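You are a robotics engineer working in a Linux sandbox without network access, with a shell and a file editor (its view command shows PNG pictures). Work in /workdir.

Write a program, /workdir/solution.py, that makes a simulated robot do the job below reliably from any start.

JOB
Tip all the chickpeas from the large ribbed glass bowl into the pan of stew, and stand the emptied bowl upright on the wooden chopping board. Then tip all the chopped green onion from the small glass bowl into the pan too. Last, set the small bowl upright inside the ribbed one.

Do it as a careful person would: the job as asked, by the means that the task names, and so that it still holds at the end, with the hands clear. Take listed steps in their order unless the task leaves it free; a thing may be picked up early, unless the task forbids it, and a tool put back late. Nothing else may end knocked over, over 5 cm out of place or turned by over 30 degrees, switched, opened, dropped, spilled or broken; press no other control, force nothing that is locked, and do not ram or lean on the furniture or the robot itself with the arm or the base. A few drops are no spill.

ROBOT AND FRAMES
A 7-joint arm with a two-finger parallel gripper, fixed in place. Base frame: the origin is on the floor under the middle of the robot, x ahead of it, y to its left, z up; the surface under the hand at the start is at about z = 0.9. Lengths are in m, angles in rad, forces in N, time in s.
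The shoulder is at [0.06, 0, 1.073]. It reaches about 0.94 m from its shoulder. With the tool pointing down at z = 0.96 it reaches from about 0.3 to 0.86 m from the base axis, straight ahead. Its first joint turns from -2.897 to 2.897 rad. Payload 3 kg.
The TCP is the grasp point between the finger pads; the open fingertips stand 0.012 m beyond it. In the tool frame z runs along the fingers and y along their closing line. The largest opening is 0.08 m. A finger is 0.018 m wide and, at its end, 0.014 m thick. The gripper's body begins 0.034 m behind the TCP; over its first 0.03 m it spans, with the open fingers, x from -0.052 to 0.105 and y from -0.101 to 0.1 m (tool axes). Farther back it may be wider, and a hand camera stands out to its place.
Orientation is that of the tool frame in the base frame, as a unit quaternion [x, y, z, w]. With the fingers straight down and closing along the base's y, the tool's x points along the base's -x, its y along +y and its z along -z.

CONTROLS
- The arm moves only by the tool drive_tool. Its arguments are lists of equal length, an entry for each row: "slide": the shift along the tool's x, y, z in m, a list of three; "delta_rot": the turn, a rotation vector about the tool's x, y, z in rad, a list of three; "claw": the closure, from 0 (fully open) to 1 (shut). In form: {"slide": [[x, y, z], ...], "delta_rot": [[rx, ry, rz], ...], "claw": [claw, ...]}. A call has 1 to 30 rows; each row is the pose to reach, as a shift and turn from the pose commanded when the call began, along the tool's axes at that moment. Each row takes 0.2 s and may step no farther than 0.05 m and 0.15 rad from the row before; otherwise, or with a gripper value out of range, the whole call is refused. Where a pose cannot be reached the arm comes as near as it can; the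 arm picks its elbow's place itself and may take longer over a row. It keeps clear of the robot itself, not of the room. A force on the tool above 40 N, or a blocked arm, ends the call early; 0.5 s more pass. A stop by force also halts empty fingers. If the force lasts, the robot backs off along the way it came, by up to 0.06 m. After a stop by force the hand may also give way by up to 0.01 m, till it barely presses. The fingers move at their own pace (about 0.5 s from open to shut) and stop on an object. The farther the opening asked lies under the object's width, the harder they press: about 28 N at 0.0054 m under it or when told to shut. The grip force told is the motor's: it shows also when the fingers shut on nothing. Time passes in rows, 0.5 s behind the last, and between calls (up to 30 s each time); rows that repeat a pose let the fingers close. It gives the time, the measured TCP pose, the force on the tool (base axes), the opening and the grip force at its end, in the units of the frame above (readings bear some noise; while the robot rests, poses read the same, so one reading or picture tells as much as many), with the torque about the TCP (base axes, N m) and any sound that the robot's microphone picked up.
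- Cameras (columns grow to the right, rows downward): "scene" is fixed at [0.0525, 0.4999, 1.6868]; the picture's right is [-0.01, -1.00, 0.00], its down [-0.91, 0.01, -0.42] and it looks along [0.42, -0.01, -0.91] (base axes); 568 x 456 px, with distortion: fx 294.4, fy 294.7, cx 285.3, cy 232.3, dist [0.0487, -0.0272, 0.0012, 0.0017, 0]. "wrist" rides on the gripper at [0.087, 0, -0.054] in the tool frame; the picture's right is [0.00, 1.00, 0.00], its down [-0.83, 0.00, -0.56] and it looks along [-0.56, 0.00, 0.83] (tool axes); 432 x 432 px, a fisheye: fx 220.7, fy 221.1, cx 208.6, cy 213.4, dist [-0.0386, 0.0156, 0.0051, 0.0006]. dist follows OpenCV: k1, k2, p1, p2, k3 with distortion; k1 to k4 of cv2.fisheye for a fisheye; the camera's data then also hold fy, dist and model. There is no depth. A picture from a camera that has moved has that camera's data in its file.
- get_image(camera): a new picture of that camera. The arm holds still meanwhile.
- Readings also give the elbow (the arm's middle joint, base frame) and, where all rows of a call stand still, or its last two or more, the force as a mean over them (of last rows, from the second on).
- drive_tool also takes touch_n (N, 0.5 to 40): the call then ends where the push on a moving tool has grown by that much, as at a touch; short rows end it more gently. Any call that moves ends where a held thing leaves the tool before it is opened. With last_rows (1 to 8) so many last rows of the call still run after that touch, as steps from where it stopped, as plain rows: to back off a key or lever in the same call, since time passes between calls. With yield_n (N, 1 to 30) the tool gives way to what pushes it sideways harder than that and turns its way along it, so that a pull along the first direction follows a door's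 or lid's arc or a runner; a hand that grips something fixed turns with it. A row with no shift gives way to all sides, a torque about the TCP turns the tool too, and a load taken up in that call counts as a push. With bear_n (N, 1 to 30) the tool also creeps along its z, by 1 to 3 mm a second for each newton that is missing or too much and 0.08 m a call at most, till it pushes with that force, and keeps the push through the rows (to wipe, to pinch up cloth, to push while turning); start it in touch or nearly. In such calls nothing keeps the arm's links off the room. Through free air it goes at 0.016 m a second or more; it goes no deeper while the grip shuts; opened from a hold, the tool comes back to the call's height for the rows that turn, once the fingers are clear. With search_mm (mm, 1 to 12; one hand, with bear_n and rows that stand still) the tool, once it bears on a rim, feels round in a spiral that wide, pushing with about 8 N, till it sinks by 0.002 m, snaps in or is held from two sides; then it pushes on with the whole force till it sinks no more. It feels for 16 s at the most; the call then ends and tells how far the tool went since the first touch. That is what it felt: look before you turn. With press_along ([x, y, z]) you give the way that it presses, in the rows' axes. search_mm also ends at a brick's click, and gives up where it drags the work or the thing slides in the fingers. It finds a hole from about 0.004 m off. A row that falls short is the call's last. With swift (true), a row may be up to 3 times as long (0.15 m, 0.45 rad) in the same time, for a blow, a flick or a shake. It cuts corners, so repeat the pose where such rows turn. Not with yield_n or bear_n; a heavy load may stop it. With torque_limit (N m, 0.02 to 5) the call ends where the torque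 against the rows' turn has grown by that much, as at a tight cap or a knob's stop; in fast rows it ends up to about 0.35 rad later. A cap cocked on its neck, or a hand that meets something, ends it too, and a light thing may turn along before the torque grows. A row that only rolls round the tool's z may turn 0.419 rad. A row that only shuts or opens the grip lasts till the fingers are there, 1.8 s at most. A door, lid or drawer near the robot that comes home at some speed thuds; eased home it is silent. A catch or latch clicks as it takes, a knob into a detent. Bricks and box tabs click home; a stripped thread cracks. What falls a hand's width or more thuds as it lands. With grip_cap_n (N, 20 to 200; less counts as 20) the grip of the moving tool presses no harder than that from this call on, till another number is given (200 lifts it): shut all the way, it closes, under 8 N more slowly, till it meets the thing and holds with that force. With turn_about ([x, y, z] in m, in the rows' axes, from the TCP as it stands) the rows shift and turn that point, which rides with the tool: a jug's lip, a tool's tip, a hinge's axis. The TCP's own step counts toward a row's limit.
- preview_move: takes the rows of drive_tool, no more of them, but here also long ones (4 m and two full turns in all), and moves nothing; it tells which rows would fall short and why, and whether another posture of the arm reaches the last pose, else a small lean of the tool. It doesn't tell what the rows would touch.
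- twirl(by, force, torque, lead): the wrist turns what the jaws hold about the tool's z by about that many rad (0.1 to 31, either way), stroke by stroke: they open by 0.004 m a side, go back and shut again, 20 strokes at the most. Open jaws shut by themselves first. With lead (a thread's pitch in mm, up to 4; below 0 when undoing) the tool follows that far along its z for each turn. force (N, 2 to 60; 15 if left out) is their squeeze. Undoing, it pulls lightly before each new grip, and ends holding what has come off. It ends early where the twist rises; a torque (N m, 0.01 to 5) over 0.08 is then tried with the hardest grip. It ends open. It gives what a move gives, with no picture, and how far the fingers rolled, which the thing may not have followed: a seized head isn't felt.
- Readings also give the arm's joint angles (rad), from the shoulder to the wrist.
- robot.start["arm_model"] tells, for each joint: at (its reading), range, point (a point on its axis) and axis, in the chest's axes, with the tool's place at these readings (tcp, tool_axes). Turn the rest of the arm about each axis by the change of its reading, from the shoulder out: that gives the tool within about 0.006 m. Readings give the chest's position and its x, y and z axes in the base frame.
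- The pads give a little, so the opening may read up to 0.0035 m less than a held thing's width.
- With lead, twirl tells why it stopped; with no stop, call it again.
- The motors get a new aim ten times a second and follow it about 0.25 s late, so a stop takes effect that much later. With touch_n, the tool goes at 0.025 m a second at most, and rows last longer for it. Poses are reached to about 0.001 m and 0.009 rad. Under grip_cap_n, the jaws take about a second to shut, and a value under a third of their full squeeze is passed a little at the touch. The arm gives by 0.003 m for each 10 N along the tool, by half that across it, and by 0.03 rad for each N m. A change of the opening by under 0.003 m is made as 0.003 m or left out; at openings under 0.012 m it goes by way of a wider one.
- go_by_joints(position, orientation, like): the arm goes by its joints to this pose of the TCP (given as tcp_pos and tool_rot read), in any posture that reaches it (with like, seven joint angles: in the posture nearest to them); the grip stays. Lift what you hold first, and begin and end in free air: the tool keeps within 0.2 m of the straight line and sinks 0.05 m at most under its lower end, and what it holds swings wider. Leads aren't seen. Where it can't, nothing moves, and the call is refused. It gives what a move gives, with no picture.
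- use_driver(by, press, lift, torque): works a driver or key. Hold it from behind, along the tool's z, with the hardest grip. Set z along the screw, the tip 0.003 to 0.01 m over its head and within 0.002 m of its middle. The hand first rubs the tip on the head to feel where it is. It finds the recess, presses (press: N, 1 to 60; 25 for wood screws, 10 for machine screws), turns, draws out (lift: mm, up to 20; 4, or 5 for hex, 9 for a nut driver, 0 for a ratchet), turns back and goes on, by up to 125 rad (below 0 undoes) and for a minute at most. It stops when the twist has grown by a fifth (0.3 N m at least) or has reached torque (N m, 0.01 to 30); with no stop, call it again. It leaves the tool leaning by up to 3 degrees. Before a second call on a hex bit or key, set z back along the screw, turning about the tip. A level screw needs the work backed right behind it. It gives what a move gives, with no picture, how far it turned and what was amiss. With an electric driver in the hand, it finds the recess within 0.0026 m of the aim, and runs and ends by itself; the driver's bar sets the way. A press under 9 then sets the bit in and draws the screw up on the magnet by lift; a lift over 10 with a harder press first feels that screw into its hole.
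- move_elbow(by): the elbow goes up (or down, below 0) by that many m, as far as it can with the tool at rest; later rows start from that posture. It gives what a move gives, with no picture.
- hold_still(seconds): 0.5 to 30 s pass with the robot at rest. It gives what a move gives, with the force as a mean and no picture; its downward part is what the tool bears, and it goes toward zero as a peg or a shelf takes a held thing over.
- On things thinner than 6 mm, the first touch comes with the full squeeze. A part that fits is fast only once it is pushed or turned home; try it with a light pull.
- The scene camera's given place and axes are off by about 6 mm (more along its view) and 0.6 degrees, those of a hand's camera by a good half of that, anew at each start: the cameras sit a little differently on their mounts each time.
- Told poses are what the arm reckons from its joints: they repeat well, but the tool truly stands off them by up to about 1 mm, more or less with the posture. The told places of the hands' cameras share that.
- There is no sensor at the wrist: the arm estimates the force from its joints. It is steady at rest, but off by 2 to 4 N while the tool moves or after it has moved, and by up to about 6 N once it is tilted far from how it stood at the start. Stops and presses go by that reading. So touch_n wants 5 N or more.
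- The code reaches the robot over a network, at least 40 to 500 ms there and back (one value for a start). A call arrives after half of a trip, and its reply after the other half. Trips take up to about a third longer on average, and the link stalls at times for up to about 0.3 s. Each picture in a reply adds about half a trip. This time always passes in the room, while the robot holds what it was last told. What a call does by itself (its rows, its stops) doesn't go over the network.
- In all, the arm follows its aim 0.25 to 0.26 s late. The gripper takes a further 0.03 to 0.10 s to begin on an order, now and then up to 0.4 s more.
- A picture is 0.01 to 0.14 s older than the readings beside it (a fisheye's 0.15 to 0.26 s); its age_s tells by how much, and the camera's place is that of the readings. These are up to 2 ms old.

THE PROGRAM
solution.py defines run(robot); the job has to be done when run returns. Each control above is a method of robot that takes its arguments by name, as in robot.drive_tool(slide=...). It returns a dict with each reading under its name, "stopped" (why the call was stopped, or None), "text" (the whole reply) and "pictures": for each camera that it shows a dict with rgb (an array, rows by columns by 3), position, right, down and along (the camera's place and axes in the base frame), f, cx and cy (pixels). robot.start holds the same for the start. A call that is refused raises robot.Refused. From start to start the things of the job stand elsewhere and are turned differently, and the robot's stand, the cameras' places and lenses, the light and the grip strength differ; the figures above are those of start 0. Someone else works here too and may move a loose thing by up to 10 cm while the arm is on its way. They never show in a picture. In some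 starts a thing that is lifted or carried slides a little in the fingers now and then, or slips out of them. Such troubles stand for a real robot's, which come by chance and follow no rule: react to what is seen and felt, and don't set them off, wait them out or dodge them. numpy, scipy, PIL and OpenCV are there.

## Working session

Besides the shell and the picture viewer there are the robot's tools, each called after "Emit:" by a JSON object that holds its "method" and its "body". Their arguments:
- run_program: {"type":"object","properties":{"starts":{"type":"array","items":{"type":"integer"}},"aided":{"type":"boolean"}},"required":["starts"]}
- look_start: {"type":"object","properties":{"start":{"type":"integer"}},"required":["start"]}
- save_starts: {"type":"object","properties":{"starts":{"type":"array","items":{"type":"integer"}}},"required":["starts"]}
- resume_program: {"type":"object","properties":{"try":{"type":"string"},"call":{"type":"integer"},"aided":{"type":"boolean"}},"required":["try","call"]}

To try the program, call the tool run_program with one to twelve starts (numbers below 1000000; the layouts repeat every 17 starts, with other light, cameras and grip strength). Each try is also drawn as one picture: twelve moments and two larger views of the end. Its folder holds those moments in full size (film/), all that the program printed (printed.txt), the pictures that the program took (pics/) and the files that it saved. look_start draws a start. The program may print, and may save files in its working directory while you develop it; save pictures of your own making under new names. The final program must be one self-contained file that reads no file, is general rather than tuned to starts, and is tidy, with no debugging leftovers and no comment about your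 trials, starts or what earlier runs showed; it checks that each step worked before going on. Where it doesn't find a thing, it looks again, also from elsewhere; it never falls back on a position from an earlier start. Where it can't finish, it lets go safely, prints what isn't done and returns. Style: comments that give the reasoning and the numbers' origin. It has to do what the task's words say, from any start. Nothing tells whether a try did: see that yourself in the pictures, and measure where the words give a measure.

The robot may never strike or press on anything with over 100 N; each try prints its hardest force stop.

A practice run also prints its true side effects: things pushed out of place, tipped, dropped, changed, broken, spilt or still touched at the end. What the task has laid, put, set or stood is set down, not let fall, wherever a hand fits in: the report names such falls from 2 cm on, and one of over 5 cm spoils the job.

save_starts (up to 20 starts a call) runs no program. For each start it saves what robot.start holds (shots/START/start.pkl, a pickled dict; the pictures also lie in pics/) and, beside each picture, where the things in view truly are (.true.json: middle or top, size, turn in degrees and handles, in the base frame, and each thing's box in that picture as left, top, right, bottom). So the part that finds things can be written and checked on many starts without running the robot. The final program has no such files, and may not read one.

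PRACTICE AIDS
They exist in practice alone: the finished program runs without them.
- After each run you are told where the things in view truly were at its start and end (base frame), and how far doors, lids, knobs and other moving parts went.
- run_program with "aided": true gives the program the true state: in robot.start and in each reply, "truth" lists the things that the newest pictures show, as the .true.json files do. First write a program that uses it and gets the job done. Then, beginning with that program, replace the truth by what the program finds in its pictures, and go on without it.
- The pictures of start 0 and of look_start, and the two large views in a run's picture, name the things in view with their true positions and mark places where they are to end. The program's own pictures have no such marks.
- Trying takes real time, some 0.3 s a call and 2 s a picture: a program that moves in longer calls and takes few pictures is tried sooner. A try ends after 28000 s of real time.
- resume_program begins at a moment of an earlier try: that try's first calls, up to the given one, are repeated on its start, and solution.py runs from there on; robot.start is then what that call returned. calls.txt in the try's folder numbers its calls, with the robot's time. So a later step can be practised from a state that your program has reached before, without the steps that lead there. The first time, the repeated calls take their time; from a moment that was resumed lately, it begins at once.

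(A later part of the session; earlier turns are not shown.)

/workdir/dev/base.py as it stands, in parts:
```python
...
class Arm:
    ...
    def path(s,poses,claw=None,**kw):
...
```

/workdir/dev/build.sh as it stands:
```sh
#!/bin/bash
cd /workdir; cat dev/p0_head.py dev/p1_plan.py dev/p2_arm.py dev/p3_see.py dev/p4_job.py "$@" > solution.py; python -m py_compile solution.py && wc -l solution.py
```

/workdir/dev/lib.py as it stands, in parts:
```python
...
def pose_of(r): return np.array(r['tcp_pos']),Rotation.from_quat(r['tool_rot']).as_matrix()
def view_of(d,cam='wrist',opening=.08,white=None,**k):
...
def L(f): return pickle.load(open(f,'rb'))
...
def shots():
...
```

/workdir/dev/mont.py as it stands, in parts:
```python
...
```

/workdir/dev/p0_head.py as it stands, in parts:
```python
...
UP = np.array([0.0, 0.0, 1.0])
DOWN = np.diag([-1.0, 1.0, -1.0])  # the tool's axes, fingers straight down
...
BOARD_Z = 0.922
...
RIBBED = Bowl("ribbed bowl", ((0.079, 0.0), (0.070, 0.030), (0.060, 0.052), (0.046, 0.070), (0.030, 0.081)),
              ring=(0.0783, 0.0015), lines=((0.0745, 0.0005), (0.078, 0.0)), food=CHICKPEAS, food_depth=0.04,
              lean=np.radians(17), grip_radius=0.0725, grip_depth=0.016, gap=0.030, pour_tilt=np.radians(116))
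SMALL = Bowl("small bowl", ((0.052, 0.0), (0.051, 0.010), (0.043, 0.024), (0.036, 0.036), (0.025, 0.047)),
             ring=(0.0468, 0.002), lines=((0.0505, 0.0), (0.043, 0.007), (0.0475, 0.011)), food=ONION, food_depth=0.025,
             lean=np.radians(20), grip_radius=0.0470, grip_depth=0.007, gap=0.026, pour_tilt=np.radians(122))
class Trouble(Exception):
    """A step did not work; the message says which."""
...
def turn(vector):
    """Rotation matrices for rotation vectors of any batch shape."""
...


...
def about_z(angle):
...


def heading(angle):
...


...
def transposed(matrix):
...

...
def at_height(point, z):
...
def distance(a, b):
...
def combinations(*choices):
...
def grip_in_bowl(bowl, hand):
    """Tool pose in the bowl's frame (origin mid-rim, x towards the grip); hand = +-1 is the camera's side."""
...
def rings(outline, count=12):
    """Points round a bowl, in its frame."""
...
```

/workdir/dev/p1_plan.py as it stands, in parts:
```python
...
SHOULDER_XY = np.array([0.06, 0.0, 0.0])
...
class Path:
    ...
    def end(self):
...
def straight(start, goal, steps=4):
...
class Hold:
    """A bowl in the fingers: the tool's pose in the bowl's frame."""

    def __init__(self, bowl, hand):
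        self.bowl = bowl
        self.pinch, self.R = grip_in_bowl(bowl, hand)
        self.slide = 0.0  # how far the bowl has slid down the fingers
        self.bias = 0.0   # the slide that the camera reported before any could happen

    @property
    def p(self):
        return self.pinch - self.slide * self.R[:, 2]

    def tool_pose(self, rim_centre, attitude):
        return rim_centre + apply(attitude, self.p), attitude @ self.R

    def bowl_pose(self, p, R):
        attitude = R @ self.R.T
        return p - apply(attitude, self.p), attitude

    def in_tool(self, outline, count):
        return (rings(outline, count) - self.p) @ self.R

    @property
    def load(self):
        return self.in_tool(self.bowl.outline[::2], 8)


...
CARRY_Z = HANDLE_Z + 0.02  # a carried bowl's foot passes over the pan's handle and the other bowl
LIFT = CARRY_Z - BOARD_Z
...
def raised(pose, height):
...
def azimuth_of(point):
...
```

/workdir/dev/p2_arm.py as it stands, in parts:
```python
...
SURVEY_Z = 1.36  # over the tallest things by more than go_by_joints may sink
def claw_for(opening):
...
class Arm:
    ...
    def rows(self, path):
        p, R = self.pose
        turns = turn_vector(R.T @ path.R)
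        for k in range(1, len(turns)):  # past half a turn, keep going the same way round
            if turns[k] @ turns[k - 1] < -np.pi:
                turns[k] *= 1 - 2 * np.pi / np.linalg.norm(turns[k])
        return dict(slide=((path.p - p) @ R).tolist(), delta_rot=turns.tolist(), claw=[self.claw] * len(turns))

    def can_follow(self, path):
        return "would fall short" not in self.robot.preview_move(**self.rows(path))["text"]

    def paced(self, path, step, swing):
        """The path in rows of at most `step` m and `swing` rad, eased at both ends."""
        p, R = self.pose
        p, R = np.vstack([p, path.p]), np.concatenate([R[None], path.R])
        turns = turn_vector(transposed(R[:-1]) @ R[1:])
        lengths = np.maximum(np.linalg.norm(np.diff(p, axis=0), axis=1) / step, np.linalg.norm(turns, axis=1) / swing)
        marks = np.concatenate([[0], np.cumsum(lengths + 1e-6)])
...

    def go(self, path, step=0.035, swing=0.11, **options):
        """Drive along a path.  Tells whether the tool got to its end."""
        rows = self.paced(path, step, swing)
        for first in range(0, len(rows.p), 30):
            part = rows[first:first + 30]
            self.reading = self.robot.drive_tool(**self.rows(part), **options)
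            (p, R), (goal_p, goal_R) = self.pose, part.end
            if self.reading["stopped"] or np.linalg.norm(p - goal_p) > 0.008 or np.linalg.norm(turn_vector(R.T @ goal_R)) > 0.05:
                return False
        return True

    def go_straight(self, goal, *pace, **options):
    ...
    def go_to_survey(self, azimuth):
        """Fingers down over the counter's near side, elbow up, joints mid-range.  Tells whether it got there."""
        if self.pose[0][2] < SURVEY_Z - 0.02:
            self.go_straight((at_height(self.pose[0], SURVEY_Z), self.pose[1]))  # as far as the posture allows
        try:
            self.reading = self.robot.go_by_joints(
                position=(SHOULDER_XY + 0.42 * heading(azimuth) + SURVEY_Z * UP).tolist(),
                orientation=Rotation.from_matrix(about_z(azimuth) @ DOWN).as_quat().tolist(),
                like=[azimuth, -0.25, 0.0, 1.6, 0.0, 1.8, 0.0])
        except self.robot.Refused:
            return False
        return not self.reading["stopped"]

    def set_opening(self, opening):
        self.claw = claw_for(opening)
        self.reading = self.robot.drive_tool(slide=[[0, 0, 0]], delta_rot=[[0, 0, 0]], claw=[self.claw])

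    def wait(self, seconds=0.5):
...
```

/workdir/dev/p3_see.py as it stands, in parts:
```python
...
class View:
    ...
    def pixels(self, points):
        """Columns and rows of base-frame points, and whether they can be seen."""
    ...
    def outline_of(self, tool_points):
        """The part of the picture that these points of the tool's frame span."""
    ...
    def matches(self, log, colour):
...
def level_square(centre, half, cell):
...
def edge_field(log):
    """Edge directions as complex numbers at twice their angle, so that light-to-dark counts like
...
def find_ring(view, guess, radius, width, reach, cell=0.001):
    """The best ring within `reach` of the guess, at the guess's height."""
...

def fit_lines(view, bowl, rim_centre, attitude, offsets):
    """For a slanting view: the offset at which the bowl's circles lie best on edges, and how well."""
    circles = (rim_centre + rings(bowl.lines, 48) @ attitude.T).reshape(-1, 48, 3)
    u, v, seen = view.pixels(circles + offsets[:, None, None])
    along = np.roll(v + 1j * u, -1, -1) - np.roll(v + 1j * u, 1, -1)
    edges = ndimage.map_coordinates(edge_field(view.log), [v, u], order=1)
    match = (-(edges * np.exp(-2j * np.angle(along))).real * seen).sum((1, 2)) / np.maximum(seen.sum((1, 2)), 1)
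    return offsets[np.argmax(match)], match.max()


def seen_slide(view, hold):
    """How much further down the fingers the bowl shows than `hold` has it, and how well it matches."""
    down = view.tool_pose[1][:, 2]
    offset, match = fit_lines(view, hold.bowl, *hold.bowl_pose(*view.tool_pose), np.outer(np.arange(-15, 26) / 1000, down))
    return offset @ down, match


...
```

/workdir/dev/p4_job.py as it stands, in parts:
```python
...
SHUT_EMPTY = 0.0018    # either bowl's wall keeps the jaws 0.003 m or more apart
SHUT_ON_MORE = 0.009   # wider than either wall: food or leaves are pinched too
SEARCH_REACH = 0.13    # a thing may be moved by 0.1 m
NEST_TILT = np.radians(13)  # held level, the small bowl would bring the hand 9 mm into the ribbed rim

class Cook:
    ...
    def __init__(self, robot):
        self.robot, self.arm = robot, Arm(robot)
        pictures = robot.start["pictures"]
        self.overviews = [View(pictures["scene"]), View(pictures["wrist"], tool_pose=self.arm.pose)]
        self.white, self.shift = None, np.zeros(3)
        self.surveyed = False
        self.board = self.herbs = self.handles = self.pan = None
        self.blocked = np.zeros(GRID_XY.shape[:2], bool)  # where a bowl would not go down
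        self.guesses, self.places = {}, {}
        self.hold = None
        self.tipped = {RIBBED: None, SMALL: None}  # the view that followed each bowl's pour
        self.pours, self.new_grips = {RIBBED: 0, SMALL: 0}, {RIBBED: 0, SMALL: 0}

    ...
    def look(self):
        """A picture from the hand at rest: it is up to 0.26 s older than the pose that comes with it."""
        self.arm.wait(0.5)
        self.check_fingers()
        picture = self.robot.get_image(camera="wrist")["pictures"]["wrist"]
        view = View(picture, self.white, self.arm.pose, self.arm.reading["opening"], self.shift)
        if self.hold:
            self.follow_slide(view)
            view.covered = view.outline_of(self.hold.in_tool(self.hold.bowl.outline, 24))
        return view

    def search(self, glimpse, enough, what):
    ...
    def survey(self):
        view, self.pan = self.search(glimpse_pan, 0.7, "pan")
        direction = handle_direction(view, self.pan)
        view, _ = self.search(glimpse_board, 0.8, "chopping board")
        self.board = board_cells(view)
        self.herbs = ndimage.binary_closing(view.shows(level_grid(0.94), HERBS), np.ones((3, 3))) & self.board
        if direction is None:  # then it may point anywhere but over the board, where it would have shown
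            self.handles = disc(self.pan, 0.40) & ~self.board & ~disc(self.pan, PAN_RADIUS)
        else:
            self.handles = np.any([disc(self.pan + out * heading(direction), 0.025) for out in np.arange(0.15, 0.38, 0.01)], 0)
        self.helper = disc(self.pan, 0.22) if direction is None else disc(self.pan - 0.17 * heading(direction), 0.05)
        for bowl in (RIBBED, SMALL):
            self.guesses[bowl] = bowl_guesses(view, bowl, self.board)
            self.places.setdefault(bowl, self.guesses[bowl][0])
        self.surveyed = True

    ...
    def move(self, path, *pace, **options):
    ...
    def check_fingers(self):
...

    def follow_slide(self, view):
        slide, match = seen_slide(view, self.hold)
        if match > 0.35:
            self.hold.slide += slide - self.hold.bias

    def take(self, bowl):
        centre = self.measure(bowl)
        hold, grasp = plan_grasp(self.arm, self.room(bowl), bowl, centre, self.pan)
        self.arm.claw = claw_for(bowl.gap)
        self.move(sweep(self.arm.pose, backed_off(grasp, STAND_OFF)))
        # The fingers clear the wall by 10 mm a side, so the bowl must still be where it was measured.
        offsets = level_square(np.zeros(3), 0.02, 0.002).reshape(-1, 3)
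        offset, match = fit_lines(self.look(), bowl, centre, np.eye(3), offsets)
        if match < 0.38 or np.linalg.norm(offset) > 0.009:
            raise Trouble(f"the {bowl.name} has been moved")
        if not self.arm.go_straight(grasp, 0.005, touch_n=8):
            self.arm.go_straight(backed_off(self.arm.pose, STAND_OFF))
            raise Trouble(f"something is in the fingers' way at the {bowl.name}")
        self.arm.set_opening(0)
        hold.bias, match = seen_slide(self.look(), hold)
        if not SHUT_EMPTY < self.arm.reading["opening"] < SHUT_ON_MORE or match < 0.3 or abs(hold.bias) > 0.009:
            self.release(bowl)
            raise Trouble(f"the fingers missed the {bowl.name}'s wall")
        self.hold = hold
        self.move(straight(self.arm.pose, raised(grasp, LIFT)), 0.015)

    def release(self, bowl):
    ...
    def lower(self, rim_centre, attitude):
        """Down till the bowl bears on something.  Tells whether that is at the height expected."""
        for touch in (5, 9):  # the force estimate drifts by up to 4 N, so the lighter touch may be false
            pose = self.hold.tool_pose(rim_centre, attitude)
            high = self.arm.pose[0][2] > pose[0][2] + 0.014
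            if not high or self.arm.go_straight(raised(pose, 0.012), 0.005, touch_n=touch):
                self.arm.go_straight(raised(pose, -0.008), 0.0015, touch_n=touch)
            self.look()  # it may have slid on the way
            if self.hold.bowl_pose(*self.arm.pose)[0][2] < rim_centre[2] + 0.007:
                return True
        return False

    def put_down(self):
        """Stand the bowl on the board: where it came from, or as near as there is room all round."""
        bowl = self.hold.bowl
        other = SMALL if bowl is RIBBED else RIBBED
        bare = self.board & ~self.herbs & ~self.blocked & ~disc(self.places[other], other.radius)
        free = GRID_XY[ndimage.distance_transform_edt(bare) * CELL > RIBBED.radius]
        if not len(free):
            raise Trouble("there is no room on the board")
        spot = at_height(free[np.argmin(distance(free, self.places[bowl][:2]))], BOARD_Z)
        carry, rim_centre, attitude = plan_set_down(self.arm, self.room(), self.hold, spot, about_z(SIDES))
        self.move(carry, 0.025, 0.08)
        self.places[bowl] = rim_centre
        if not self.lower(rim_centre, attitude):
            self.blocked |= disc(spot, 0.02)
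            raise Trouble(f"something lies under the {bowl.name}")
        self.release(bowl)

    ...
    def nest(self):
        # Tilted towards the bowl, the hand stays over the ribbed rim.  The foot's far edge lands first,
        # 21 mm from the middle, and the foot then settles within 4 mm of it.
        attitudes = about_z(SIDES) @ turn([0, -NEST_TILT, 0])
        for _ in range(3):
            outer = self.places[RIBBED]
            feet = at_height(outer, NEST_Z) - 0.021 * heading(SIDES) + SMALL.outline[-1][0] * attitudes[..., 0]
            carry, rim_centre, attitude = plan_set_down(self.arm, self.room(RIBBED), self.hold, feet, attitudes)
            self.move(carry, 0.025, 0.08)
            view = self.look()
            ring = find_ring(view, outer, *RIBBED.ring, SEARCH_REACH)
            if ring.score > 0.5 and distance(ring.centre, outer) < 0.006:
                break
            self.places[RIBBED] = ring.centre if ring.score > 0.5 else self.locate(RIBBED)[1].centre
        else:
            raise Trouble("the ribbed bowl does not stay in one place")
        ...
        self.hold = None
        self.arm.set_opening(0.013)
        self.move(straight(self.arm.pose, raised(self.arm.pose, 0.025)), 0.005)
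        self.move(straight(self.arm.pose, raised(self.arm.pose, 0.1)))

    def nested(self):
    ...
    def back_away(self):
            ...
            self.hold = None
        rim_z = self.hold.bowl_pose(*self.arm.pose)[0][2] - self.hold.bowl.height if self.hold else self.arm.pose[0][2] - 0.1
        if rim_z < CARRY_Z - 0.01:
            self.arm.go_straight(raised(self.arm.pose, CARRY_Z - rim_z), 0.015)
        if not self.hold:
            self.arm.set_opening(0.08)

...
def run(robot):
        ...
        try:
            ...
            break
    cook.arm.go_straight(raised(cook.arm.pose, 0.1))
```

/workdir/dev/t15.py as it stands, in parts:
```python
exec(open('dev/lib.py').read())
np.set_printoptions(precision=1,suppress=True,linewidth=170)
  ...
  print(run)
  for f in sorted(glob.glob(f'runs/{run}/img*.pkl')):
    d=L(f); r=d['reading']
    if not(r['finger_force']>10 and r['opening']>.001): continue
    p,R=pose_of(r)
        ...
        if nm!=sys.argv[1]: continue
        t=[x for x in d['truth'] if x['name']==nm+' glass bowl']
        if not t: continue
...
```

```bash
cd /workdir; cat > dev/t16.py <<'EOF'
exec(open('dev/lib.py').read())
np.set_printoptions(precision=1,suppress=True,linewidth=170)
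def scores(view,bowl,hand,G):
    pinch,R0=grip_in_bowl(bowl,hand)
    pts=(rings(bowl.lines,48)-pinch)@R0
    Rt=turn(np.column_stack([-G[:,1]*hand,G[:,2],0*G[:,0]]))
    loc=pts@transposed(Rt)+G[:,0,None,None]*UP
    p,R=view.tool_pose
    u,v,seen=view.pixels((p+loc@R.T).reshape(len(G),-1,48,3))
    along = np.roll(v + 1j * u, -1, -1) - np.roll(v + 1j * u, 1, -1)
    edges = ndimage.map_coordinates(edge_field(view.log), [v, u], order=1)
    match = (-(edges * np.exp(-2j * np.angle(along))).real * seen).sum((1, 2)) / np.maximum(seen.sum((1, 2)), 1)
    c=Rt@((np.array([0,0,-bowl.height/2])-pinch)@R0)+G[:,0,None]*UP
    return match,c
G=np.column_stack(combinations(np.arange(-10,28,1)/1000,np.radians(np.arange(-4,10.1,1)),np.radians(np.arange(-10,10.1,2))))
D=[]
for run in sorted(glob.glob('runs/01[34]*')):
  prev=None
  for f in sorted(glob.glob(f'{run}/img*.pkl')):
    d=L(f); r=d['reading']
    if not(r['finger_force']>10 and r['opening']>.001): prev=None; continue
    p,R=pose_of(r); c=[]
    for bowl,nm in((RIBBED,'ribbed'),(SMALL,'small')):
        t=[x for x in d['truth'] if x['name']==nm+' glass bowl']
        if not t: continue
        loc=(np.array(t[0]['centre'])-p)@R
        if np.linalg.norm(loc)<.1: c.append((np.linalg.norm(loc),bowl,nm,loc,t[0]['tilt']))
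    if not c: continue
    _,bowl,nm,loc,tilt=min(c,key=lambda x:x[0])
    hand=-np.sign(loc[1]); m,c=scores(view_of(d),bowl,hand,G)
    D.append((run[5:]+f[-8:-4],nm,prev is None,loc,tilt,m.astype('f4'),c.astype('f4'))); prev=1
pickle.dump((G,D),open('/tmp/drift.pkl','wb')); print(len(D))
EOF
time python dev/t16.py
cat > dev/t17.py <<'EOF'
import pickle,numpy as np,sys
G,D=pickle.load(open('/tmp/drift.pkl','rb'))
def ev(ls,lp,verbose=None,first_free=True):
    E={'ribbed':[],'small':[]}
    for name,nm,first,loc,tilt,m,c in D:
        ref=np.zeros(3) if first else g
        pen=ls*((G[:,1]-ref[1])/np.radians(5))**2+lp*((G[:,2]-ref[2])/np.radians(5))**2
        k=np.argmax(m-pen); 
        if first: g0=G[k]; c0=c[k]; l0=loc; g=G[k]; continue
        if m[k]>.35: g=G[k]; ck=c[k]
        e=((c[k]-c0)-(loc-l0))*1e3; E[nm].append(e)
        if verbose and (np.linalg.norm(e)>5 or (g-g0)[0]>.006 or (loc-l0)[2]>.006): print(name,nm,tilt,'true',np.round((loc-l0)*1e3),'fit %.0f %.0f %.0f'%((g-g0)[0]*1e3,*np.degrees((g-g0)[1:])),'m%.2f'%m[k],'e',np.round(e))
    print(ls,lp,{k:(np.round(np.sqrt((np.array(v)**2).mean(0)),1),np.round(np.abs(v).max(0))) for k,v in E.items()})
for ls,lp in((100,100),(0,100),(.02,100),(.05,100),(0,0),(.02,.02),(.05,.05),(.02,.05),(.1,.1),(.05,.1)): ev(ls,lp)
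ev(.05,.05,True)
EOF
python dev/t17.py
```

```text
190
100 100 {'ribbed': (array([ 1.1,  9. , 10.6]), array([ 4., 27., 46.])), 'small': (array([0.6, 0.9, 1.8]), array([2., 2., 4.]))}
0 100 {'ribbed': (array([1.1, 9.4, 7.8]), array([ 4., 30., 38.])), 'small': (array([0.6, 1.6, 2.4]), array([2., 6., 9.]))}
0.02 100 {'ribbed': (array([1.1, 9.6, 6.7]), array([ 4., 30., 29.])), 'small': (array([0.6, 1.2, 1.8]), array([2., 4., 4.]))}
0.05 100 {'ribbed': (array([1.1, 9.6, 7.6]), array([ 4., 30., 40.])), 'small': (array([0.6, 1.2, 1.9]), array([2., 4., 4.]))}
0 0 {'ribbed': (array([3.4, 9.8, 4.4]), array([ 9., 29., 16.])), 'small': (array([1.2, 1.3, 1.9]), array([4., 4., 6.]))}
0.02 0.02 {'ribbed': (array([2.5, 9.7, 4.3]), array([ 8., 30., 20.])), 'small': (array([0.8, 1.3, 1.8]), array([2., 4., 5.]))}
0.05 0.05 {'ribbed': (array([2.1, 9.7, 4.4]), array([ 9., 30., 21.])), 'small': (array([0.7, 1.2, 1.8]), array([2., 4., 5.]))}
0.02 0.05 {'ribbed': (array([2.1, 9.7, 4.9]), array([ 9., 30., 21.])), 'small': (array([0.8, 1.3, 1.8]), array([2., 4., 5.]))}
0.1 0.1 {'ribbed': (array([1.8, 9.5, 6.1]), array([ 6., 30., 44.])), 'small': (array([0.7, 1.1, 1.9]), array([2., 4., 5.]))}
0.05 0.1 {'ribbed': (array([1.7, 9.6, 6.1]), array([ 6., 30., 44.])), 'small': (array([0.7, 1.2, 1.9]), array([2., 4., 5.]))}
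013_start0g079 small 1 true [ 1. -2.  2.] fit -3 2 0 m0.69 e [-1.  4. -4.]
013_start0g083 small 13 true [ 1. -2.  1.] fit -5 2 -2 m0.73 e [-2.  3. -5.]
013_start0g087 ribbed 0 true [ 2.  1. -6.] fit -9 -3 -8 m0.46 e [ -8. -27.   6.]
013_start2g044 ribbed 2 true [1. 0. 1.] fit -3 -3 -4 m0.77 e [-4. -3. -7.]
013_start2g048 ribbed 2 true [ 0. -0.  0.] fit -4 -5 -6 m0.73 e [ -5.  -3. -10.]
013_start2g085 small 2 true [0. 0. 7.] fit 7 0 0 m0.67 e [-0. -0. -0.]
013_start2g090 small 16 true [ 1.  2. 19.] fit 21 0 2 m0.64 e [ 0. -2.  2.]
014_start11g092 ribbed 0 true [ 0.  1. -7.] fit 5 -4 -4 m0.36 e [ -3. -27.  20.]
014_start12g125 ribbed 0 true [-1.  2. -7.] fit 2 -2 2 m0.27 e [  1. -26.  20.]
014_start14g089 ribbed 0 true [-1.  0. -7.] fit -13 -5 0 m0.36 e [  2. -27.   3.]
014_start15g088 ribbed 0 true [-0.  2. -7.] fit -14 -4 8 m0.36 e [  6. -28.   2.]
014_start16g089 ribbed 0 true [ 1.  3. -7.] fit -14 -4 4 m0.41 e [  2. -30.   1.]
014_start18g088 ribbed 0 true [-1.  2. -6.] fit -18 -1 4 m0.44 e [  4. -27.  -0.]
014_start19g026 ribbed 7 true [-1.  5.  7.] fit 0 6 0 m0.69 e [ 1. -0. -1.]
014_start19g098 ribbed 7 true [1. 5. 7.] fit 1 6 0 m0.64 e [-1.  0.  1.]
014_start19g134 ribbed 7 true [1. 5. 7.] fit 1 6 0 m0.67 e [-1. -0.  0.]
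014_start19g139 ribbed 7 true [0. 5. 7.] fit 2 6 0 m0.62 e [-0. -0.  2.]
014_start19g199 ribbed 0 true [-1.  3. -7.] fit 4 -2 0 m0.24 e [ -0. -28.  21.]
014_start21g069 small 3 true [ 0.  2. 17.] fit 17 1 0 m0.68 e [-0. -2.  1.]
014_start21g075 small 0 true [ 0. -0. 15.] fit 18 -1 2 m0.52 e [ 1. -0.  2.]
014_start21g125 ribbed 0 true [-1. -3. -7.] fit -8 -2 -8 m0.38 e [-5. 28.  9.]
014_start22g091 ribbed 0 true [ 0.  2. -6.] fit -9 -3 -6 m0.38 e [ -5. -28.   6.]
014_start24g089 ribbed 0 true [ 3. -0. -6.] fit -9 -4 -8 m0.50 e [-9. 27.  5.]
014_start25g044 ribbed 5 true [ 3. -2.  7.] fit 3 1 4 m0.70 e [-0.  1. -3.]
014_start25g047 ribbed 4 true [ 3. -1.  7.] fit 5 0 4 m0.73 e [-0.  1. -2.]
014_start25g054 ribbed 4 true [ 3. -2.  7.] fit 3 2 4 m0.74 e [-0.  0. -2.]
014_start25g057 ribbed 4 true [ 2. -2.  7.] fit 3 2 4 m0.75 e [ 1.  1. -2.]
014_start25g064 ribbed 5 true [ 3. -2. 10.] fit 7 1 6 m0.75 e [ 2.  1. -3.]
014_start25g067 ribbed 5 true [ 2. -2. 10.] fit 4 2 4 m0.78 e [ 1.  0. -4.]
014_start25g073 ribbed 6 true [ 1. -2. 11.] fit 6 2 6 m0.71 e [ 4.  0. -3.]
014_start25g077 ribbed 4 true [ 1. -1. 11.] fit 6 1 4 m0.70 e [ 3.  0. -4.]
014_start25g084 ribbed 4 true [ 0. -2. 11.] fit 3 2 2 m0.68 e [ 1.  0. -6.]
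014_start25g087 ribbed 3 true [-0. -1. 11.] fit 4 1 2 m0.69 e [ 2.  1. -6.]
014_start25g094 ribbed 3 true [-1. -1. 12.] fit 5 2 2 m0.71 e [ 2. -0. -5.]
014_start7g098 ribbed 0 true [-1. -1. -7.] fit -1 3 -2 m0.28 e [-2. 26.  3.]
0.05 0.05 {'ribbed': (array([2.1, 9.7, 4.4]), array([ 9., 30., 21.])), 'small': (array([0.7, 1.2, 1.8]), array([2., 4., 5.]))}
real	0m29.586s
user	0m27.243s
sys	0m2.484s
```

```bash
cd /workdir; python - <<'EOF'
s=open('dev/t17.py').read()
s=s.replace("        ref=","        if first: nm0=nm\n        if nm!=nm0: continue\n        ref=")
s=s.replace("ev(.05,.05,True)","ev(.05,.1,True)")
open('dev/t17.py','w').write(s)
EOF
python dev/t17.py
```

```text
100 100 {'ribbed': (array([1.1, 1.7, 3.5]), array([ 4.,  5., 10.])), 'small': (array([0.6, 0.9, 1.8]), array([2., 2., 4.]))}
0 100 {'ribbed': (array([1.1, 1.2, 3.2]), array([ 4.,  4., 11.])), 'small': (array([0.6, 1.6, 2.4]), array([2., 6., 9.]))}
0.02 100 {'ribbed': (array([1.1, 1.2, 3.2]), array([ 4.,  4., 11.])), 'small': (array([0.6, 1.2, 1.8]), array([2., 4., 4.]))}
0.05 100 {'ribbed': (array([1.1, 1.1, 3.2]), array([ 4.,  4., 11.])), 'small': (array([0.6, 1.2, 1.9]), array([2., 4., 4.]))}
0 0 {'ribbed': (array([2.2, 1.4, 4. ]), array([ 7.,  6., 16.])), 'small': (array([1.2, 1.3, 1.9]), array([4., 4., 6.]))}
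0.02 0.02 {'ribbed': (array([1.9, 1.2, 3.2]), array([ 6.,  4., 10.])), 'small': (array([0.8, 1.3, 1.8]), array([2., 4., 5.]))}
0.05 0.05 {'ribbed': (array([1.5, 1. , 2.3]), array([ 5.,  3., 10.])), 'small': (array([0.7, 1.2, 1.8]), array([2., 4., 5.]))}
0.02 0.05 {'ribbed': (array([1.7, 1.3, 3.2]), array([ 5.,  4., 10.])), 'small': (array([0.8, 1.3, 1.8]), array([2., 4., 5.]))}
0.1 0.1 {'ribbed': (array([1.4, 1. , 2. ]), array([4., 3., 6.])), 'small': (array([0.7, 1.1, 1.9]), array([2., 4., 5.]))}
0.05 0.1 {'ribbed': (array([1.4, 1. , 2. ]), array([4., 4., 6.])), 'small': (array([0.7, 1.2, 1.9]), array([2., 4., 5.]))}
013_start0g079 small 1 true [ 1. -2.  2.] fit -3 2 0 m0.69 e [-1.  4. -4.]
013_start0g083 small 13 true [ 1. -2.  1.] fit -5 2 -2 m0.73 e [-2.  3. -5.]
013_start2g044 ribbed 2 true [1. 0. 1.] fit 1 -5 0 m0.71 e [-1. -4. -5.]
013_start2g085 small 2 true [0. 0. 7.] fit 7 0 0 m0.67 e [-0. -0. -0.]
013_start2g090 small 16 true [ 1.  2. 19.] fit 21 1 0 m0.63 e [-1. -2.  2.]
014_start19g026 ribbed 7 true [-1.  5.  7.] fit 0 6 0 m0.69 e [ 1. -0. -1.]
014_start19g098 ribbed 7 true [1. 5. 7.] fit 1 6 0 m0.64 e [-1.  0.  1.]
014_start19g134 ribbed 7 true [1. 5. 7.] fit 1 6 0 m0.67 e [-1. -0.  0.]
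014_start19g139 ribbed 7 true [0. 5. 7.] fit 2 6 0 m0.62 e [-0. -0.  2.]
014_start21g069 small 3 true [ 0.  2. 17.] fit 17 1 0 m0.68 e [-0. -2.  1.]
014_start21g075 small 0 true [ 0. -0. 15.] fit 19 -1 0 m0.52 e [-0. -0.  3.]
014_start25g044 ribbed 5 true [ 3. -2.  7.] fit 3 1 4 m0.70 e [-0.  1. -3.]
014_start25g047 ribbed 4 true [ 3. -1.  7.] fit 5 0 4 m0.73 e [-0.  1. -2.]
014_start25g054 ribbed 4 true [ 3. -2.  7.] fit 3 2 4 m0.74 e [-0.  0. -2.]
014_start25g057 ribbed 4 true [ 2. -2.  7.] fit 3 2 4 m0.75 e [ 1.  1. -2.]
014_start25g064 ribbed 5 true [ 3. -2. 10.] fit 7 1 6 m0.75 e [ 2.  1. -3.]
014_start25g067 ribbed 5 true [ 2. -2. 10.] fit 4 2 4 m0.78 e [ 1.  0. -4.]
014_start25g073 ribbed 6 true [ 1. -2. 11.] fit 6 2 6 m0.71 e [ 4.  0. -3.]
014_start25g077 ribbed 4 true [ 1. -1. 11.] fit 7 1 6 m0.69 e [ 4.  0. -3.]
014_start25g084 ribbed 4 true [ 0. -2. 11.] fit 3 2 2 m0.68 e [ 1.  0. -6.]
014_start25g087 ribbed 3 true [-0. -1. 11.] fit 4 1 2 m0.69 e [ 2.  1. -6.]
014_start25g094 ribbed 3 true [-1. -1. 12.] fit 5 2 2 m0.71 e [ 2. -0. -5.]
0.05 0.1 {'ribbed': (array([1.4, 1. , 2. ]), array([4., 4., 6.])), 'small': (array([0.7, 1.2, 1.9]), array([2., 4., 5.]))}
```

```bash
cd /workdir; cat > dev/t18.py <<'EOF'
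exec(open('dev/lib.py').read())
ds=[]
for s,d,W in shots():
    if s==0: print(W.keys() if hasattr(W,'keys') else W)
    if s<17:
        try: print(s,np.round(W['ribbed'],3),np.round(W['small'],3),'%.2f'%distance(W['ribbed'][:2],W['small'][:2]),d['tcp_pos'])
        except Exception as e: print(s,e)
for run in sorted(glob.glob('runs/014*')):
  fs=sorted(glob.glob(f'{run}/img*.pkl')); 
  for f in fs:
    d=L(f); r=d['reading']
    if r['finger_force']>10 and r['tcp_pos'][2]>1.09:
        p,R=pose_of(r); T={x['name']:np.array(x['centre']) for x in d['truth'] if 'centre' in x}
        loc=(T['ribbed glass bowl']-p)@R; hold=Hold(RIBBED,-np.sign(loc[1])); v=view_of(d); v.covered=v.outline_of(hold.in_tool(RIBBED.outline,24))
        c=T.get('small glass bowl')
        if c is None: print(f,'not in view'); break
        c=at_height(c,BOARD_Z+SMALL.height); ring=find_ring(v,c,*SMALL.ring,.13)
        print(f,'dist %.2f'%distance(c[:2],T['ribbed glass bowl'][:2]),np.round((c-p)@R,2),'score %.2f err %.3f'%(ring.score,distance(ring.centre,c)))
        break
EOF
python dev/t18.py
```

```text
dict_keys(['ribbed bowl', 'pan', 'handle', 'board', 'small bowl'])
0 'ribbed'
1 'ribbed'
2 'ribbed'
3 'ribbed'
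4 'ribbed'
5 'ribbed'
6 'ribbed'
7 'ribbed'
8 'ribbed'
9 'ribbed'
10 'ribbed'
11 'ribbed'
12 'ribbed'
13 'ribbed'
14 'ribbed'
15 'ribbed'
16 'ribbed'
runs/014_start11/img029.pkl dist 0.32 [-0.03  0.33  0.25] score 0.15 err 0.127
runs/014_start12/img026.pkl dist 0.31 [-0.3  -0.14  0.19] score 0.00 err 0.000
runs/014_start14/img026.pkl dist 0.32 [-0.03  0.33  0.25] score 0.14 err 0.120
runs/014_start15/img026.pkl dist 0.32 [-0.3  -0.14  0.19] score 0.00 err 0.000
runs/014_start16/img026.pkl dist 0.32 [-0.03  0.33  0.25] score 0.20 err 0.126
runs/014_start18/img026.pkl dist 0.32 [-0.03  0.28  0.07] score 0.42 err 0.013
runs/014_start19/img026.pkl dist 0.31 [-0.06  0.27  0.07] score 0.44 err 0.006
runs/014_start21/img026.pkl dist 0.31 [ 0.04 -0.27  0.07] score 0.25 err 0.095
runs/014_start22/img026.pkl dist 0.32 [-0.04  0.27  0.07] score 0.50 err 0.004
runs/014_start24/img026.pkl dist 0.32 [ 0.03 -0.28  0.07] score 0.24 err 0.129
runs/014_start25/img026.pkl dist 0.32 [ 0.19 -0.22  0.09] score 0.25 err 0.126
runs/014_start7/img026.pkl dist 0.32 [ 0.03 -0.28  0.07] score 0.24 err 0.129
```

View /workdir/start0/pics/000_scene.png

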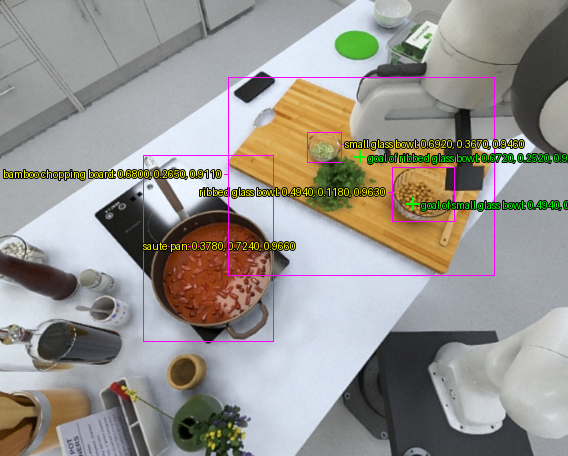

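```bash
cd /workdir; cp -r dev /workdir/dev_bak_1; python - <<'EOF'
import re
def sub(f,a,b):
    s=open(f).read(); assert s.count(a)==1,(f,a,s.count(a)); open(f,'w').write(s.replace(a,b))
# ---- Hold with drift
sub('dev/p1_plan.py','''    """A bowl in the fingers: the tool's pose in the bowl's frame."""

    def __init__(self, bowl, hand):
        self.bowl = bowl
        self.pinch, self.R = grip_in_bowl(bowl, hand)
        self.slide = 0.0  # how far the bowl has slid down the fingers
        self.bias = 0.0   # the slide that the camera reported before any could happen

    @property
    def p(self):
        return self.pinch - self.slide * self.R[:, 2]
''','''    """A bowl in the fingers: the tool's pose p, R in the bowl's frame.

    A drift is the bowl's turn about the tool's x (sag) and y (swivel) and its slide along z.  It counts
    from the one that shows right after the pinch, which is the error of the camera and of the grasp."""

    def __init__(self, bowl, hand):
        self.bowl = bowl
        self.pinch, self.R = grip_in_bowl(bowl, hand)
        self.first_drift = self.drift = np.zeros(3)

    def drifted(self, points, drift):
        """Points of the bowl in the tool's frame, for one drift or a batch."""
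        return (points - self.pinch) @ self.R @ transposed(turn(drift * [1, 1, 0])) + (drift * UP)[..., None, :]

    @property
    def slide(self):
        return self.drift[2] - self.first_drift[2]

    @property
    def p(self):
        """It follows the foot.  The few degrees of turn are left out: the bowl rights itself when let go."""
        before, now = self.drifted(-self.bowl.height * UP, np.array([self.first_drift, self.drift]))[:, 0]
        return self.pinch - self.R @ (now - before)
''')
sub('dev/p3_see.py','''def fit_lines(view, bowl, rim_centre, attitude, offsets):
    """For a slanting view: the offset at which the bowl's circles lie best on edges, and how well."""
    circles = (rim_centre + rings(bowl.lines, 48) @ attitude.T).reshape(-1, 48, 3)
    u, v, seen = view.pixels(circles + offsets[:, None, None])
    along = np.roll(v + 1j * u, -1, -1) - np.roll(v + 1j * u, 1, -1)
    edges = ndimage.map_coordinates(edge_field(view.log), [v, u], order=1)
    match = (-(edges * np.exp(-2j * np.angle(along))).real * seen).sum((1, 2)) / np.maximum(seen.sum((1, 2)), 1)
    return offsets[np.argmax(match)], match.max()


def seen_slide(view, hold):
    """How much further down the fingers the bowl shows than `hold` has it, and how well it matches."""
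    down = view.tool_pose[1][:, 2]
    offset, match = fit_lines(view, hold.bowl, *hold.bowl_pose(*view.tool_pose), np.outer(np.arange(-15, 26) / 1000, down))
    return offset @ down, match
''','''CIRCLE_POINTS = 48


def circle_matches(view, candidates):
    """For a slanting view: how well each candidate's circles lie on edges, 1 at best."""
    u, v, seen = view.pixels(candidates.reshape(len(candidates), -1, CIRCLE_POINTS, 3))
    along = np.roll(v + 1j * u, -1, -1) - np.roll(v + 1j * u, 1, -1)
    edges = ndimage.map_coordinates(edge_field(view.log), [v, u], order=1)
    return (-(edges * np.exp(-2j * np.angle(along))).real * seen).sum((1, 2)) / np.maximum(seen.sum((1, 2)), 1)


def seen_offset(view, bowl, rim_centre):
    """How far from this place a standing bowl shows, up to 0.02 m, and how well it matches."""
    offsets = level_square(np.zeros(3), 0.02, 0.002).reshape(-1, 1, 3)
    match = circle_matches(view, rim_centre + rings(bowl.lines, CIRCLE_POINTS) + offsets)
    return np.linalg.norm(offsets[np.argmax(match)]), match.max()


def seen_drift(view, hold):
    """The held bowl's drift and how well it matches.  Slide and turn look much alike from the hand,
    so a change of the turn has to earn its place: 5 degrees cost 0.1 of the match."""
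    changes = np.column_stack(combinations(np.radians(np.arange(-7, 8)), np.radians(np.arange(-8, 9, 2)),
                                           np.arange(-12, 24) / 1000))
    p, R = view.tool_pose
    match = circle_matches(view, p + hold.drifted(rings(hold.bowl.lines, CIRCLE_POINTS), hold.drift + changes) @ R.T)
    best = np.argmax(match - 0.1 * ((changes[:, :2] / np.radians(5)) ** 2).sum(1))
    return hold.drift + changes[best], match[best]
''')
sub('dev/p4_job.py','''        if self.hold:
            self.follow_slide(view)
''','''        if self.hold:
            drift, match = seen_drift(view, self.hold)
            if match > 0.35:
                self.hold.drift = drift
''')
sub('dev/p4_job.py','''    def follow_slide(self, view):
        slide, match = seen_slide(view, self.hold)
        if match > 0.35:
            self.hold.slide += slide - self.hold.bias

''','')
sub('dev/p4_job.py','''        offsets = level_square(np.zeros(3), 0.02, 0.002).reshape(-1, 3)
        offset, match = fit_lines(self.look(), bowl, centre, np.eye(3), offsets)
        if match < 0.38 or np.linalg.norm(offset) > 0.009:
''','''        offset, match = seen_offset(self.look(), bowl, centre)
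        if match < 0.38 or offset > 0.009:
''')
sub('dev/p4_job.py','''        hold.bias, match = seen_slide(self.look(), hold)
        if not SHUT_EMPTY < self.arm.reading["opening"] < SHUT_ON_MORE or match < 0.3 or abs(hold.bias) > 0.009:
            self.release(bowl)
            raise Trouble(f"the fingers missed the {bowl.name}'s wall")
        self.hold = hold
''','''        drift, match = seen_drift(self.look(), hold)
        if not SHUT_EMPTY < self.arm.reading["opening"] < SHUT_ON_MORE or match < 0.3 or abs(drift[2]) > 0.011:
            self.release(bowl)
            raise Trouble(f"the fingers missed the {bowl.name}'s wall")
        hold.first_drift = hold.drift = drift
        self.hold = hold
''')
sub('dev/p4_job.py','''        """Down till the bowl bears on something.  Tells whether that is at the height expected."""
        for touch in (5, 9):  # the force estimate drifts by up to 4 N, so the lighter touch may be false
            pose = self.hold.tool_pose(rim_centre, attitude)
            high = self.arm.pose[0][2] > pose[0][2] + 0.014
            if not high or self.arm.go_straight(raised(pose, 0.012), 0.005, touch_n=touch):
                self.arm.go_straight(raised(pose, -0.008), 0.0015, touch_n=touch)
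            self.look()  # it may have slid on the way
            if self.hold.bowl_pose(*self.arm.pose)[0][2] < rim_centre[2] + 0.007:
                return True
        return False
''','''        """Down till the bowl bears on something.  Tells whether that is at the height expected, or no
        further above it than the bowl can have slid in the fingers."""
        pose = self.hold.tool_pose(rim_centre, attitude)
        self.arm.go_straight(raised(pose, 0.012), 0.005, touch_n=5)
        for touch in (5, 9):  # the force estimate drifts by up to 4 N, so an early light touch may be false
            if self.arm.pose[0][2] > pose[0][2] + 0.006:
                self.arm.go_straight(raised(pose, -0.008), 0.0015, touch_n=touch)
        self.check_fingers()
        return self.arm.pose[0][2] < pose[0][2] + 0.022
''')
sub('dev/p4_job.py','''        spot = at_height(free[np.argmin(distance(free, self.places[bowl][:2]))], BOARD_Z)
''','''        too_far = np.maximum(distance(free, SHOULDER_XY[:2]) - EASY_REACH, 0)
        spot = at_height(free[np.argmin(distance(free, self.places[bowl][:2]) + 2 * too_far)], BOARD_Z)
''')
sub('dev/p4_job.py','''NEST_TILT = ''','''EASY_REACH = 0.76      # further from the shoulder, the hand has few ways to look into a bowl or nest one
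NEST_TILT = ''')
# ---- broken-off calls
sub('dev/p2_arm.py','''    def go(self, path, step=0.035, swing=0.11, **options):
        """Drive along a path.  Tells whether the tool got to its end."""
        rows = self.paced(path, step, swing)
        for first in range(0, len(rows.p), 30):
            part = rows[first:first + 30]
            self.reading = self.robot.drive_tool(**self.rows(part), **options)
''','''    def command(self, control, **arguments):
        """Tells whether the call was answered.  One that was not may still have moved the arm."""
        try:
            self.reading = control(**arguments)
        except self.robot.Refused:
            self.wait()
            return False
        return True

    def go(self, path, step=0.035, swing=0.11, **options):
        """Drive along a path.  Tells whether the tool got to its end."""
        rows = self.paced(path, step, swing)
        for first in range(0, len(rows.p), 30):
            part = rows[first:first + 30]
            self.command(self.robot.drive_tool, **self.rows(part), **options)
''')
sub('dev/p2_arm.py','''        if self.pose[0][2] < SURVEY_Z - 0.02:
            self.go_straight((at_height(self.pose[0], SURVEY_Z), self.pose[1]))  # as far as the posture allows
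        try:
            self.reading = self.robot.go_by_joints(
                position=(SHOULDER_XY + 0.42 * heading(azimuth) + SURVEY_Z * UP).tolist(),
                orientation=Rotation.from_matrix(about_z(azimuth) @ DOWN).as_quat().tolist(),
                like=[azimuth, -0.25, 0.0, 1.6, 0.0, 1.8, 0.0])
        except self.robot.Refused:
            return False
        return not self.reading["stopped"]

    def set_opening(self, opening):
        self.claw = claw_for(opening)
        self.reading = self.robot.drive_tool(slide=[[0, 0, 0]], delta_rot=[[0, 0, 0]], claw=[self.claw])
''','''        p, R = self.pose
        if p[2] < SURVEY_Z - 0.02:  # up first, and inwards where the arm would run out of length
            reach = min(distance(at_height(p, 0), SHOULDER_XY), 0.55)
            self.go_straight((SHOULDER_XY + reach * heading(azimuth_of(p)) + SURVEY_Z * UP, R))
        answered = self.command(self.robot.go_by_joints,
                                position=(SHOULDER_XY + 0.42 * heading(azimuth) + SURVEY_Z * UP).tolist(),
                                orientation=Rotation.from_matrix(about_z(azimuth) @ DOWN).as_quat().tolist(),
                                like=[azimuth, -0.25, 0.0, 1.6, 0.0, 1.8, 0.0])
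        return answered and not self.reading["stopped"]

    def set_opening(self, opening):
        self.claw = 1 - opening / 0.08
        for _ in range(3):
            if self.command(self.robot.drive_tool, slide=[[0, 0, 0]], delta_rot=[[0, 0, 0]], claw=[self.claw]):
                return
''')
sub('dev/p2_arm.py','''        self.claw = 1 - opening / 0.08
''','''        self.claw = claw_for(opening)
''')
sub('dev/p4_job.py','''        self.move(straight(self.arm.pose, raised(self.arm.pose, 0.025)), 0.005)
        self.move(straight(self.arm.pose, raised(self.arm.pose, 0.1)))
''','''        self.move(straight(self.arm.pose, raised(self.arm.pose, 0.025)), 0.005)
        self.move(straight(self.arm.pose, raised(self.arm.pose, LIFT - 0.025)))
''')
sub('dev/p4_job.py','''        rim_z = self.hold.bowl_pose(*self.arm.pose)[0][2] - self.hold.bowl.height if self.hold else self.arm.pose[0][2] - 0.1
        if rim_z < CARRY_Z - 0.01:
            self.arm.go_straight(raised(self.arm.pose, CARRY_Z - rim_z), 0.015)
''','''        lowest = self.hold.bowl_pose(*self.arm.pose)[0][2] - self.hold.bowl.height if self.hold else self.arm.pose[0][2] - 0.05
        if lowest < CARRY_Z - 0.01:
            self.arm.go_straight(raised(self.arm.pose, CARRY_Z - lowest), 0.015)
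''')
sub('dev/p4_job.py','''    cook.arm.go_straight(raised(cook.arm.pose, 0.1))
''','''    if not cook.hold:
        cook.arm.go_to_survey(float(np.clip(azimuth_of(cook.arm.pose[0]), -1.6, 1.6)))
''')
sub('dev/p4_job.py','self.board = self.herbs = self.handles = self.pan = None','self.board = self.herbs = self.pan = self.long_handle = self.loop_handle = None')
s=open('dev/p4_job.py').read().replace('self.handles','self.long_handle').replace('self.helper','self.loop_handle'); open('dev/p4_job.py','w').write(s)
EOF
cat > dev/t19.py <<'EOF'
exec(open('dev/lib.py').read())
# new seen_drift on stored pictures
E=[]
for run in sorted(glob.glob('runs/01[34]*')):
  hold=None
  for f in sorted(glob.glob(f'{run}/img*.pkl')):
    d=L(f); r=d['reading']
    if not(r['finger_force']>10 and r['opening']>.001): hold=None; continue
    p,R=pose_of(r); T={b:np.array(x['centre']) for b,nm in((RIBBED,'ribbed'),(SMALL,'small')) for x in d['truth'] if x['name']==nm+' glass bowl'}
    t0=time.time()
    if hold is None:
        b=min(T,key=lambda b:distance(T[b],p)); l0=(T[b]-p)@R; hold=Hold(b,-np.sign(l0[1])); dr,m=seen_drift(view_of(d),hold); hold.first_drift=hold.drift=dr
        print(run[5:],b.name,'first',np.round([*np.degrees(dr[:2]),dr[2]*1e3]),'%.2f'%m,'%.2fs'%(time.time()-t0)); continue
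    dr,m=seen_drift(view_of(d),hold)
    if m>.35: hold.drift=dr
    e=((hold.pinch-hold.p)@hold.R-((T[b]-p)@R-l0))*1e3; E.append(e)
    if abs(hold.slide)>.004 or np.abs(e).max()>5 or m<.45: print('    ',f[-7:-4],'slide %.0f'%(hold.slide*1e3),'true',np.round(((T[b]-p)@R-l0)*1e3),'e',np.round(e),'%.2f'%m)
print(np.sqrt((np.array(E)**2).mean(0)))
EOF
python dev/t19.py
```

```text
013_start0 ribbed bowl first [1. 0. 5.] 0.78 0.17s
013_start0 small bowl first [1. 0. 7.] 0.63 0.20s
     079 slide -3 true [ 1. -2.  2.] e [-1.  2. -5.] 0.69
     083 slide -5 true [ 1. -2.  1.] e [-1.  2. -6.] 0.73
     087 slide -6 true [ 1. -2.  2.] e [-1.  2. -8.] 0.43
013_start2 ribbed bowl first [-1.  0. -3.] 0.83 0.13s
013_start2 small bowl first [1. 2. 1.] 0.62 0.21s
     085 slide 7 true [0. 0. 7.] e [-0. -0. -0.] 0.67
     090 slide 21 true [ 1.  2. 19.] e [-1. -2.  2.] 0.63
013_start7 ribbed bowl first [-1.  0.  3.] 0.72 0.13s
014_start11 ribbed bowl first [-1.  0. -1.] 0.75 0.12s
014_start11 small bowl first [ 0.  2. -5.] 0.63 0.20s
     084 slide 5 true [0. 0. 0.] e [-0. -0.  5.] 0.74
     088 slide 5 true [1. 0. 0.] e [-1. -0.  5.] 0.73
014_start12 ribbed bowl first [1. 0. 2.] 0.81 0.13s
014_start12 ribbed bowl first [1. 0. 2.] 0.86 0.12s
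014_start12 small bowl first [2. 0. 4.] 0.60 0.17s
014_start14 ribbed bowl first [ 0. -2.  6.] 0.66 0.12s
014_start14 small bowl first [ 0. -2. 10.] 0.45 0.20s
     069 slide 0 true [ 0.  1. -0.] e [-0. -1.  0.] 0.44
     089 slide -3 true [ 0.  1. -1.] e [-0. -1. -2.] 0.36
014_start15 ribbed bowl first [0. 0. 8.] 0.58 0.12s
014_start15 small bowl first [-2. -2.  4.] 0.57 0.21s
     088 slide 1 true [0. 0. 0.] e [-0. -0.  1.] 0.44
014_start16 ribbed bowl first [-1.  0.  2.] 0.73 0.13s
014_start16 small bowl first [0. 0. 4.] 0.55 0.18s
014_start18 ribbed bowl first [ 2. -2. 14.] 0.82 0.12s
014_start18 small bowl first [1. 0. 8.] 0.66 0.17s
     080 slide 5 true [-0.  0.  1.] e [ 0. -0.  4.] 0.65
014_start19 ribbed bowl first [2. 0. 6.] 0.79 0.12s
     026 slide 5 true [-1.  5.  7.] e [ 1. -5. -2.] 0.63
014_start19 ribbed bowl first [2. 0. 6.] 0.79 0.12s
014_start19 ribbed bowl first [3. 0. 7.] 0.80 0.12s
014_start19 ribbed bowl first [2. 0. 7.] 0.78 0.13s
     134 slide 2 true [1. 5. 7.] e [-1. -5. -5.] 0.67
     139 slide 3 true [0. 5. 7.] e [-0. -5. -4.] 0.62
014_start19 small bowl first [1. 2. 2.] 0.60 0.17s
     190 slide 6 true [ 0. -0.  1.] e [-0.  0.  5.] 0.60
     195 slide 6 true [-0. -1.  1.] e [0. 1. 5.] 0.59
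     199 slide 5 true [ 0. -0.  1.] e [-0.  0.  4.] 0.36
014_start21 ribbed bowl first [-2.  0.  5.] 0.72 0.12s
014_start21 small bowl first [0. 0. 4.] 0.58 0.15s
     069 slide 17 true [ 0.  2. 17.] e [-0. -2.  0.] 0.68
     075 slide 19 true [ 0. -0. 15.] e [-0.  0.  4.] 0.52
014_start21 small bowl first [0. 0. 1.] 0.54 0.19s
     125 slide 0 true [0. 0. 0.] e [-0. -0. -0.] 0.32
014_start22 ribbed bowl first [0. 0. 3.] 0.80 0.12s
014_start22 small bowl first [1. 0. 1.] 0.66 0.17s
     075 slide 5 true [-2.  0.  1.] e [ 2. -0.  4.] 0.55
014_start24 ribbed bowl first [0. 0. 3.] 0.78 0.12s
014_start24 small bowl first [0. 0. 2.] 0.55 0.16s
     089 slide 1 true [1. 1. 1.] e [-1. -1.  0.] 0.44
014_start25 ribbed bowl first [0. 0. 2.] 0.80 0.17s
     047 slide 5 true [ 3. -1.  7.] e [-3.  1. -2.] 0.73
     064 slide 7 true [ 3. -2. 10.] e [-3.  2. -3.] 0.75
     067 slide 4 true [ 2. -2. 10.] e [-2.  2. -6.] 0.78
     073 slide 6 true [ 1. -2. 11.] e [-1.  2. -5.] 0.71
     077 slide 7 true [ 1. -1. 11.] e [-1.  1. -4.] 0.69
     084 slide 3 true [ 0. -2. 11.] e [-0.  2. -8.] 0.68
     087 slide 4 true [-0. -1. 11.] e [ 0.  1. -7.] 0.69
     094 slide 5 true [-1. -1. 12.] e [ 1.  1. -7.] 0.71
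014_start25 small bowl first [-1. -2.  3.] 0.60 0.21s
014_start7 ribbed bowl first [-1.  0.  3.] 0.72 0.12s
     031 slide 5 true [ 0. -2.  1.] e [-0.  2.  4.] 0.60
     040 slide 5 true [ 1. -1.  0.] e [-1.  1.  5.] 0.60
     047 slide 5 true [ 1. -2.  1.] e [-1.  2.  4.] 0.60
014_start7 small bowl first [-3.  0.  4.] 0.46 0.17s
     098 slide 0 true [1. 0. 1.] e [-1. -0. -1.] 0.29
[0.9  1.41 2.81]
```

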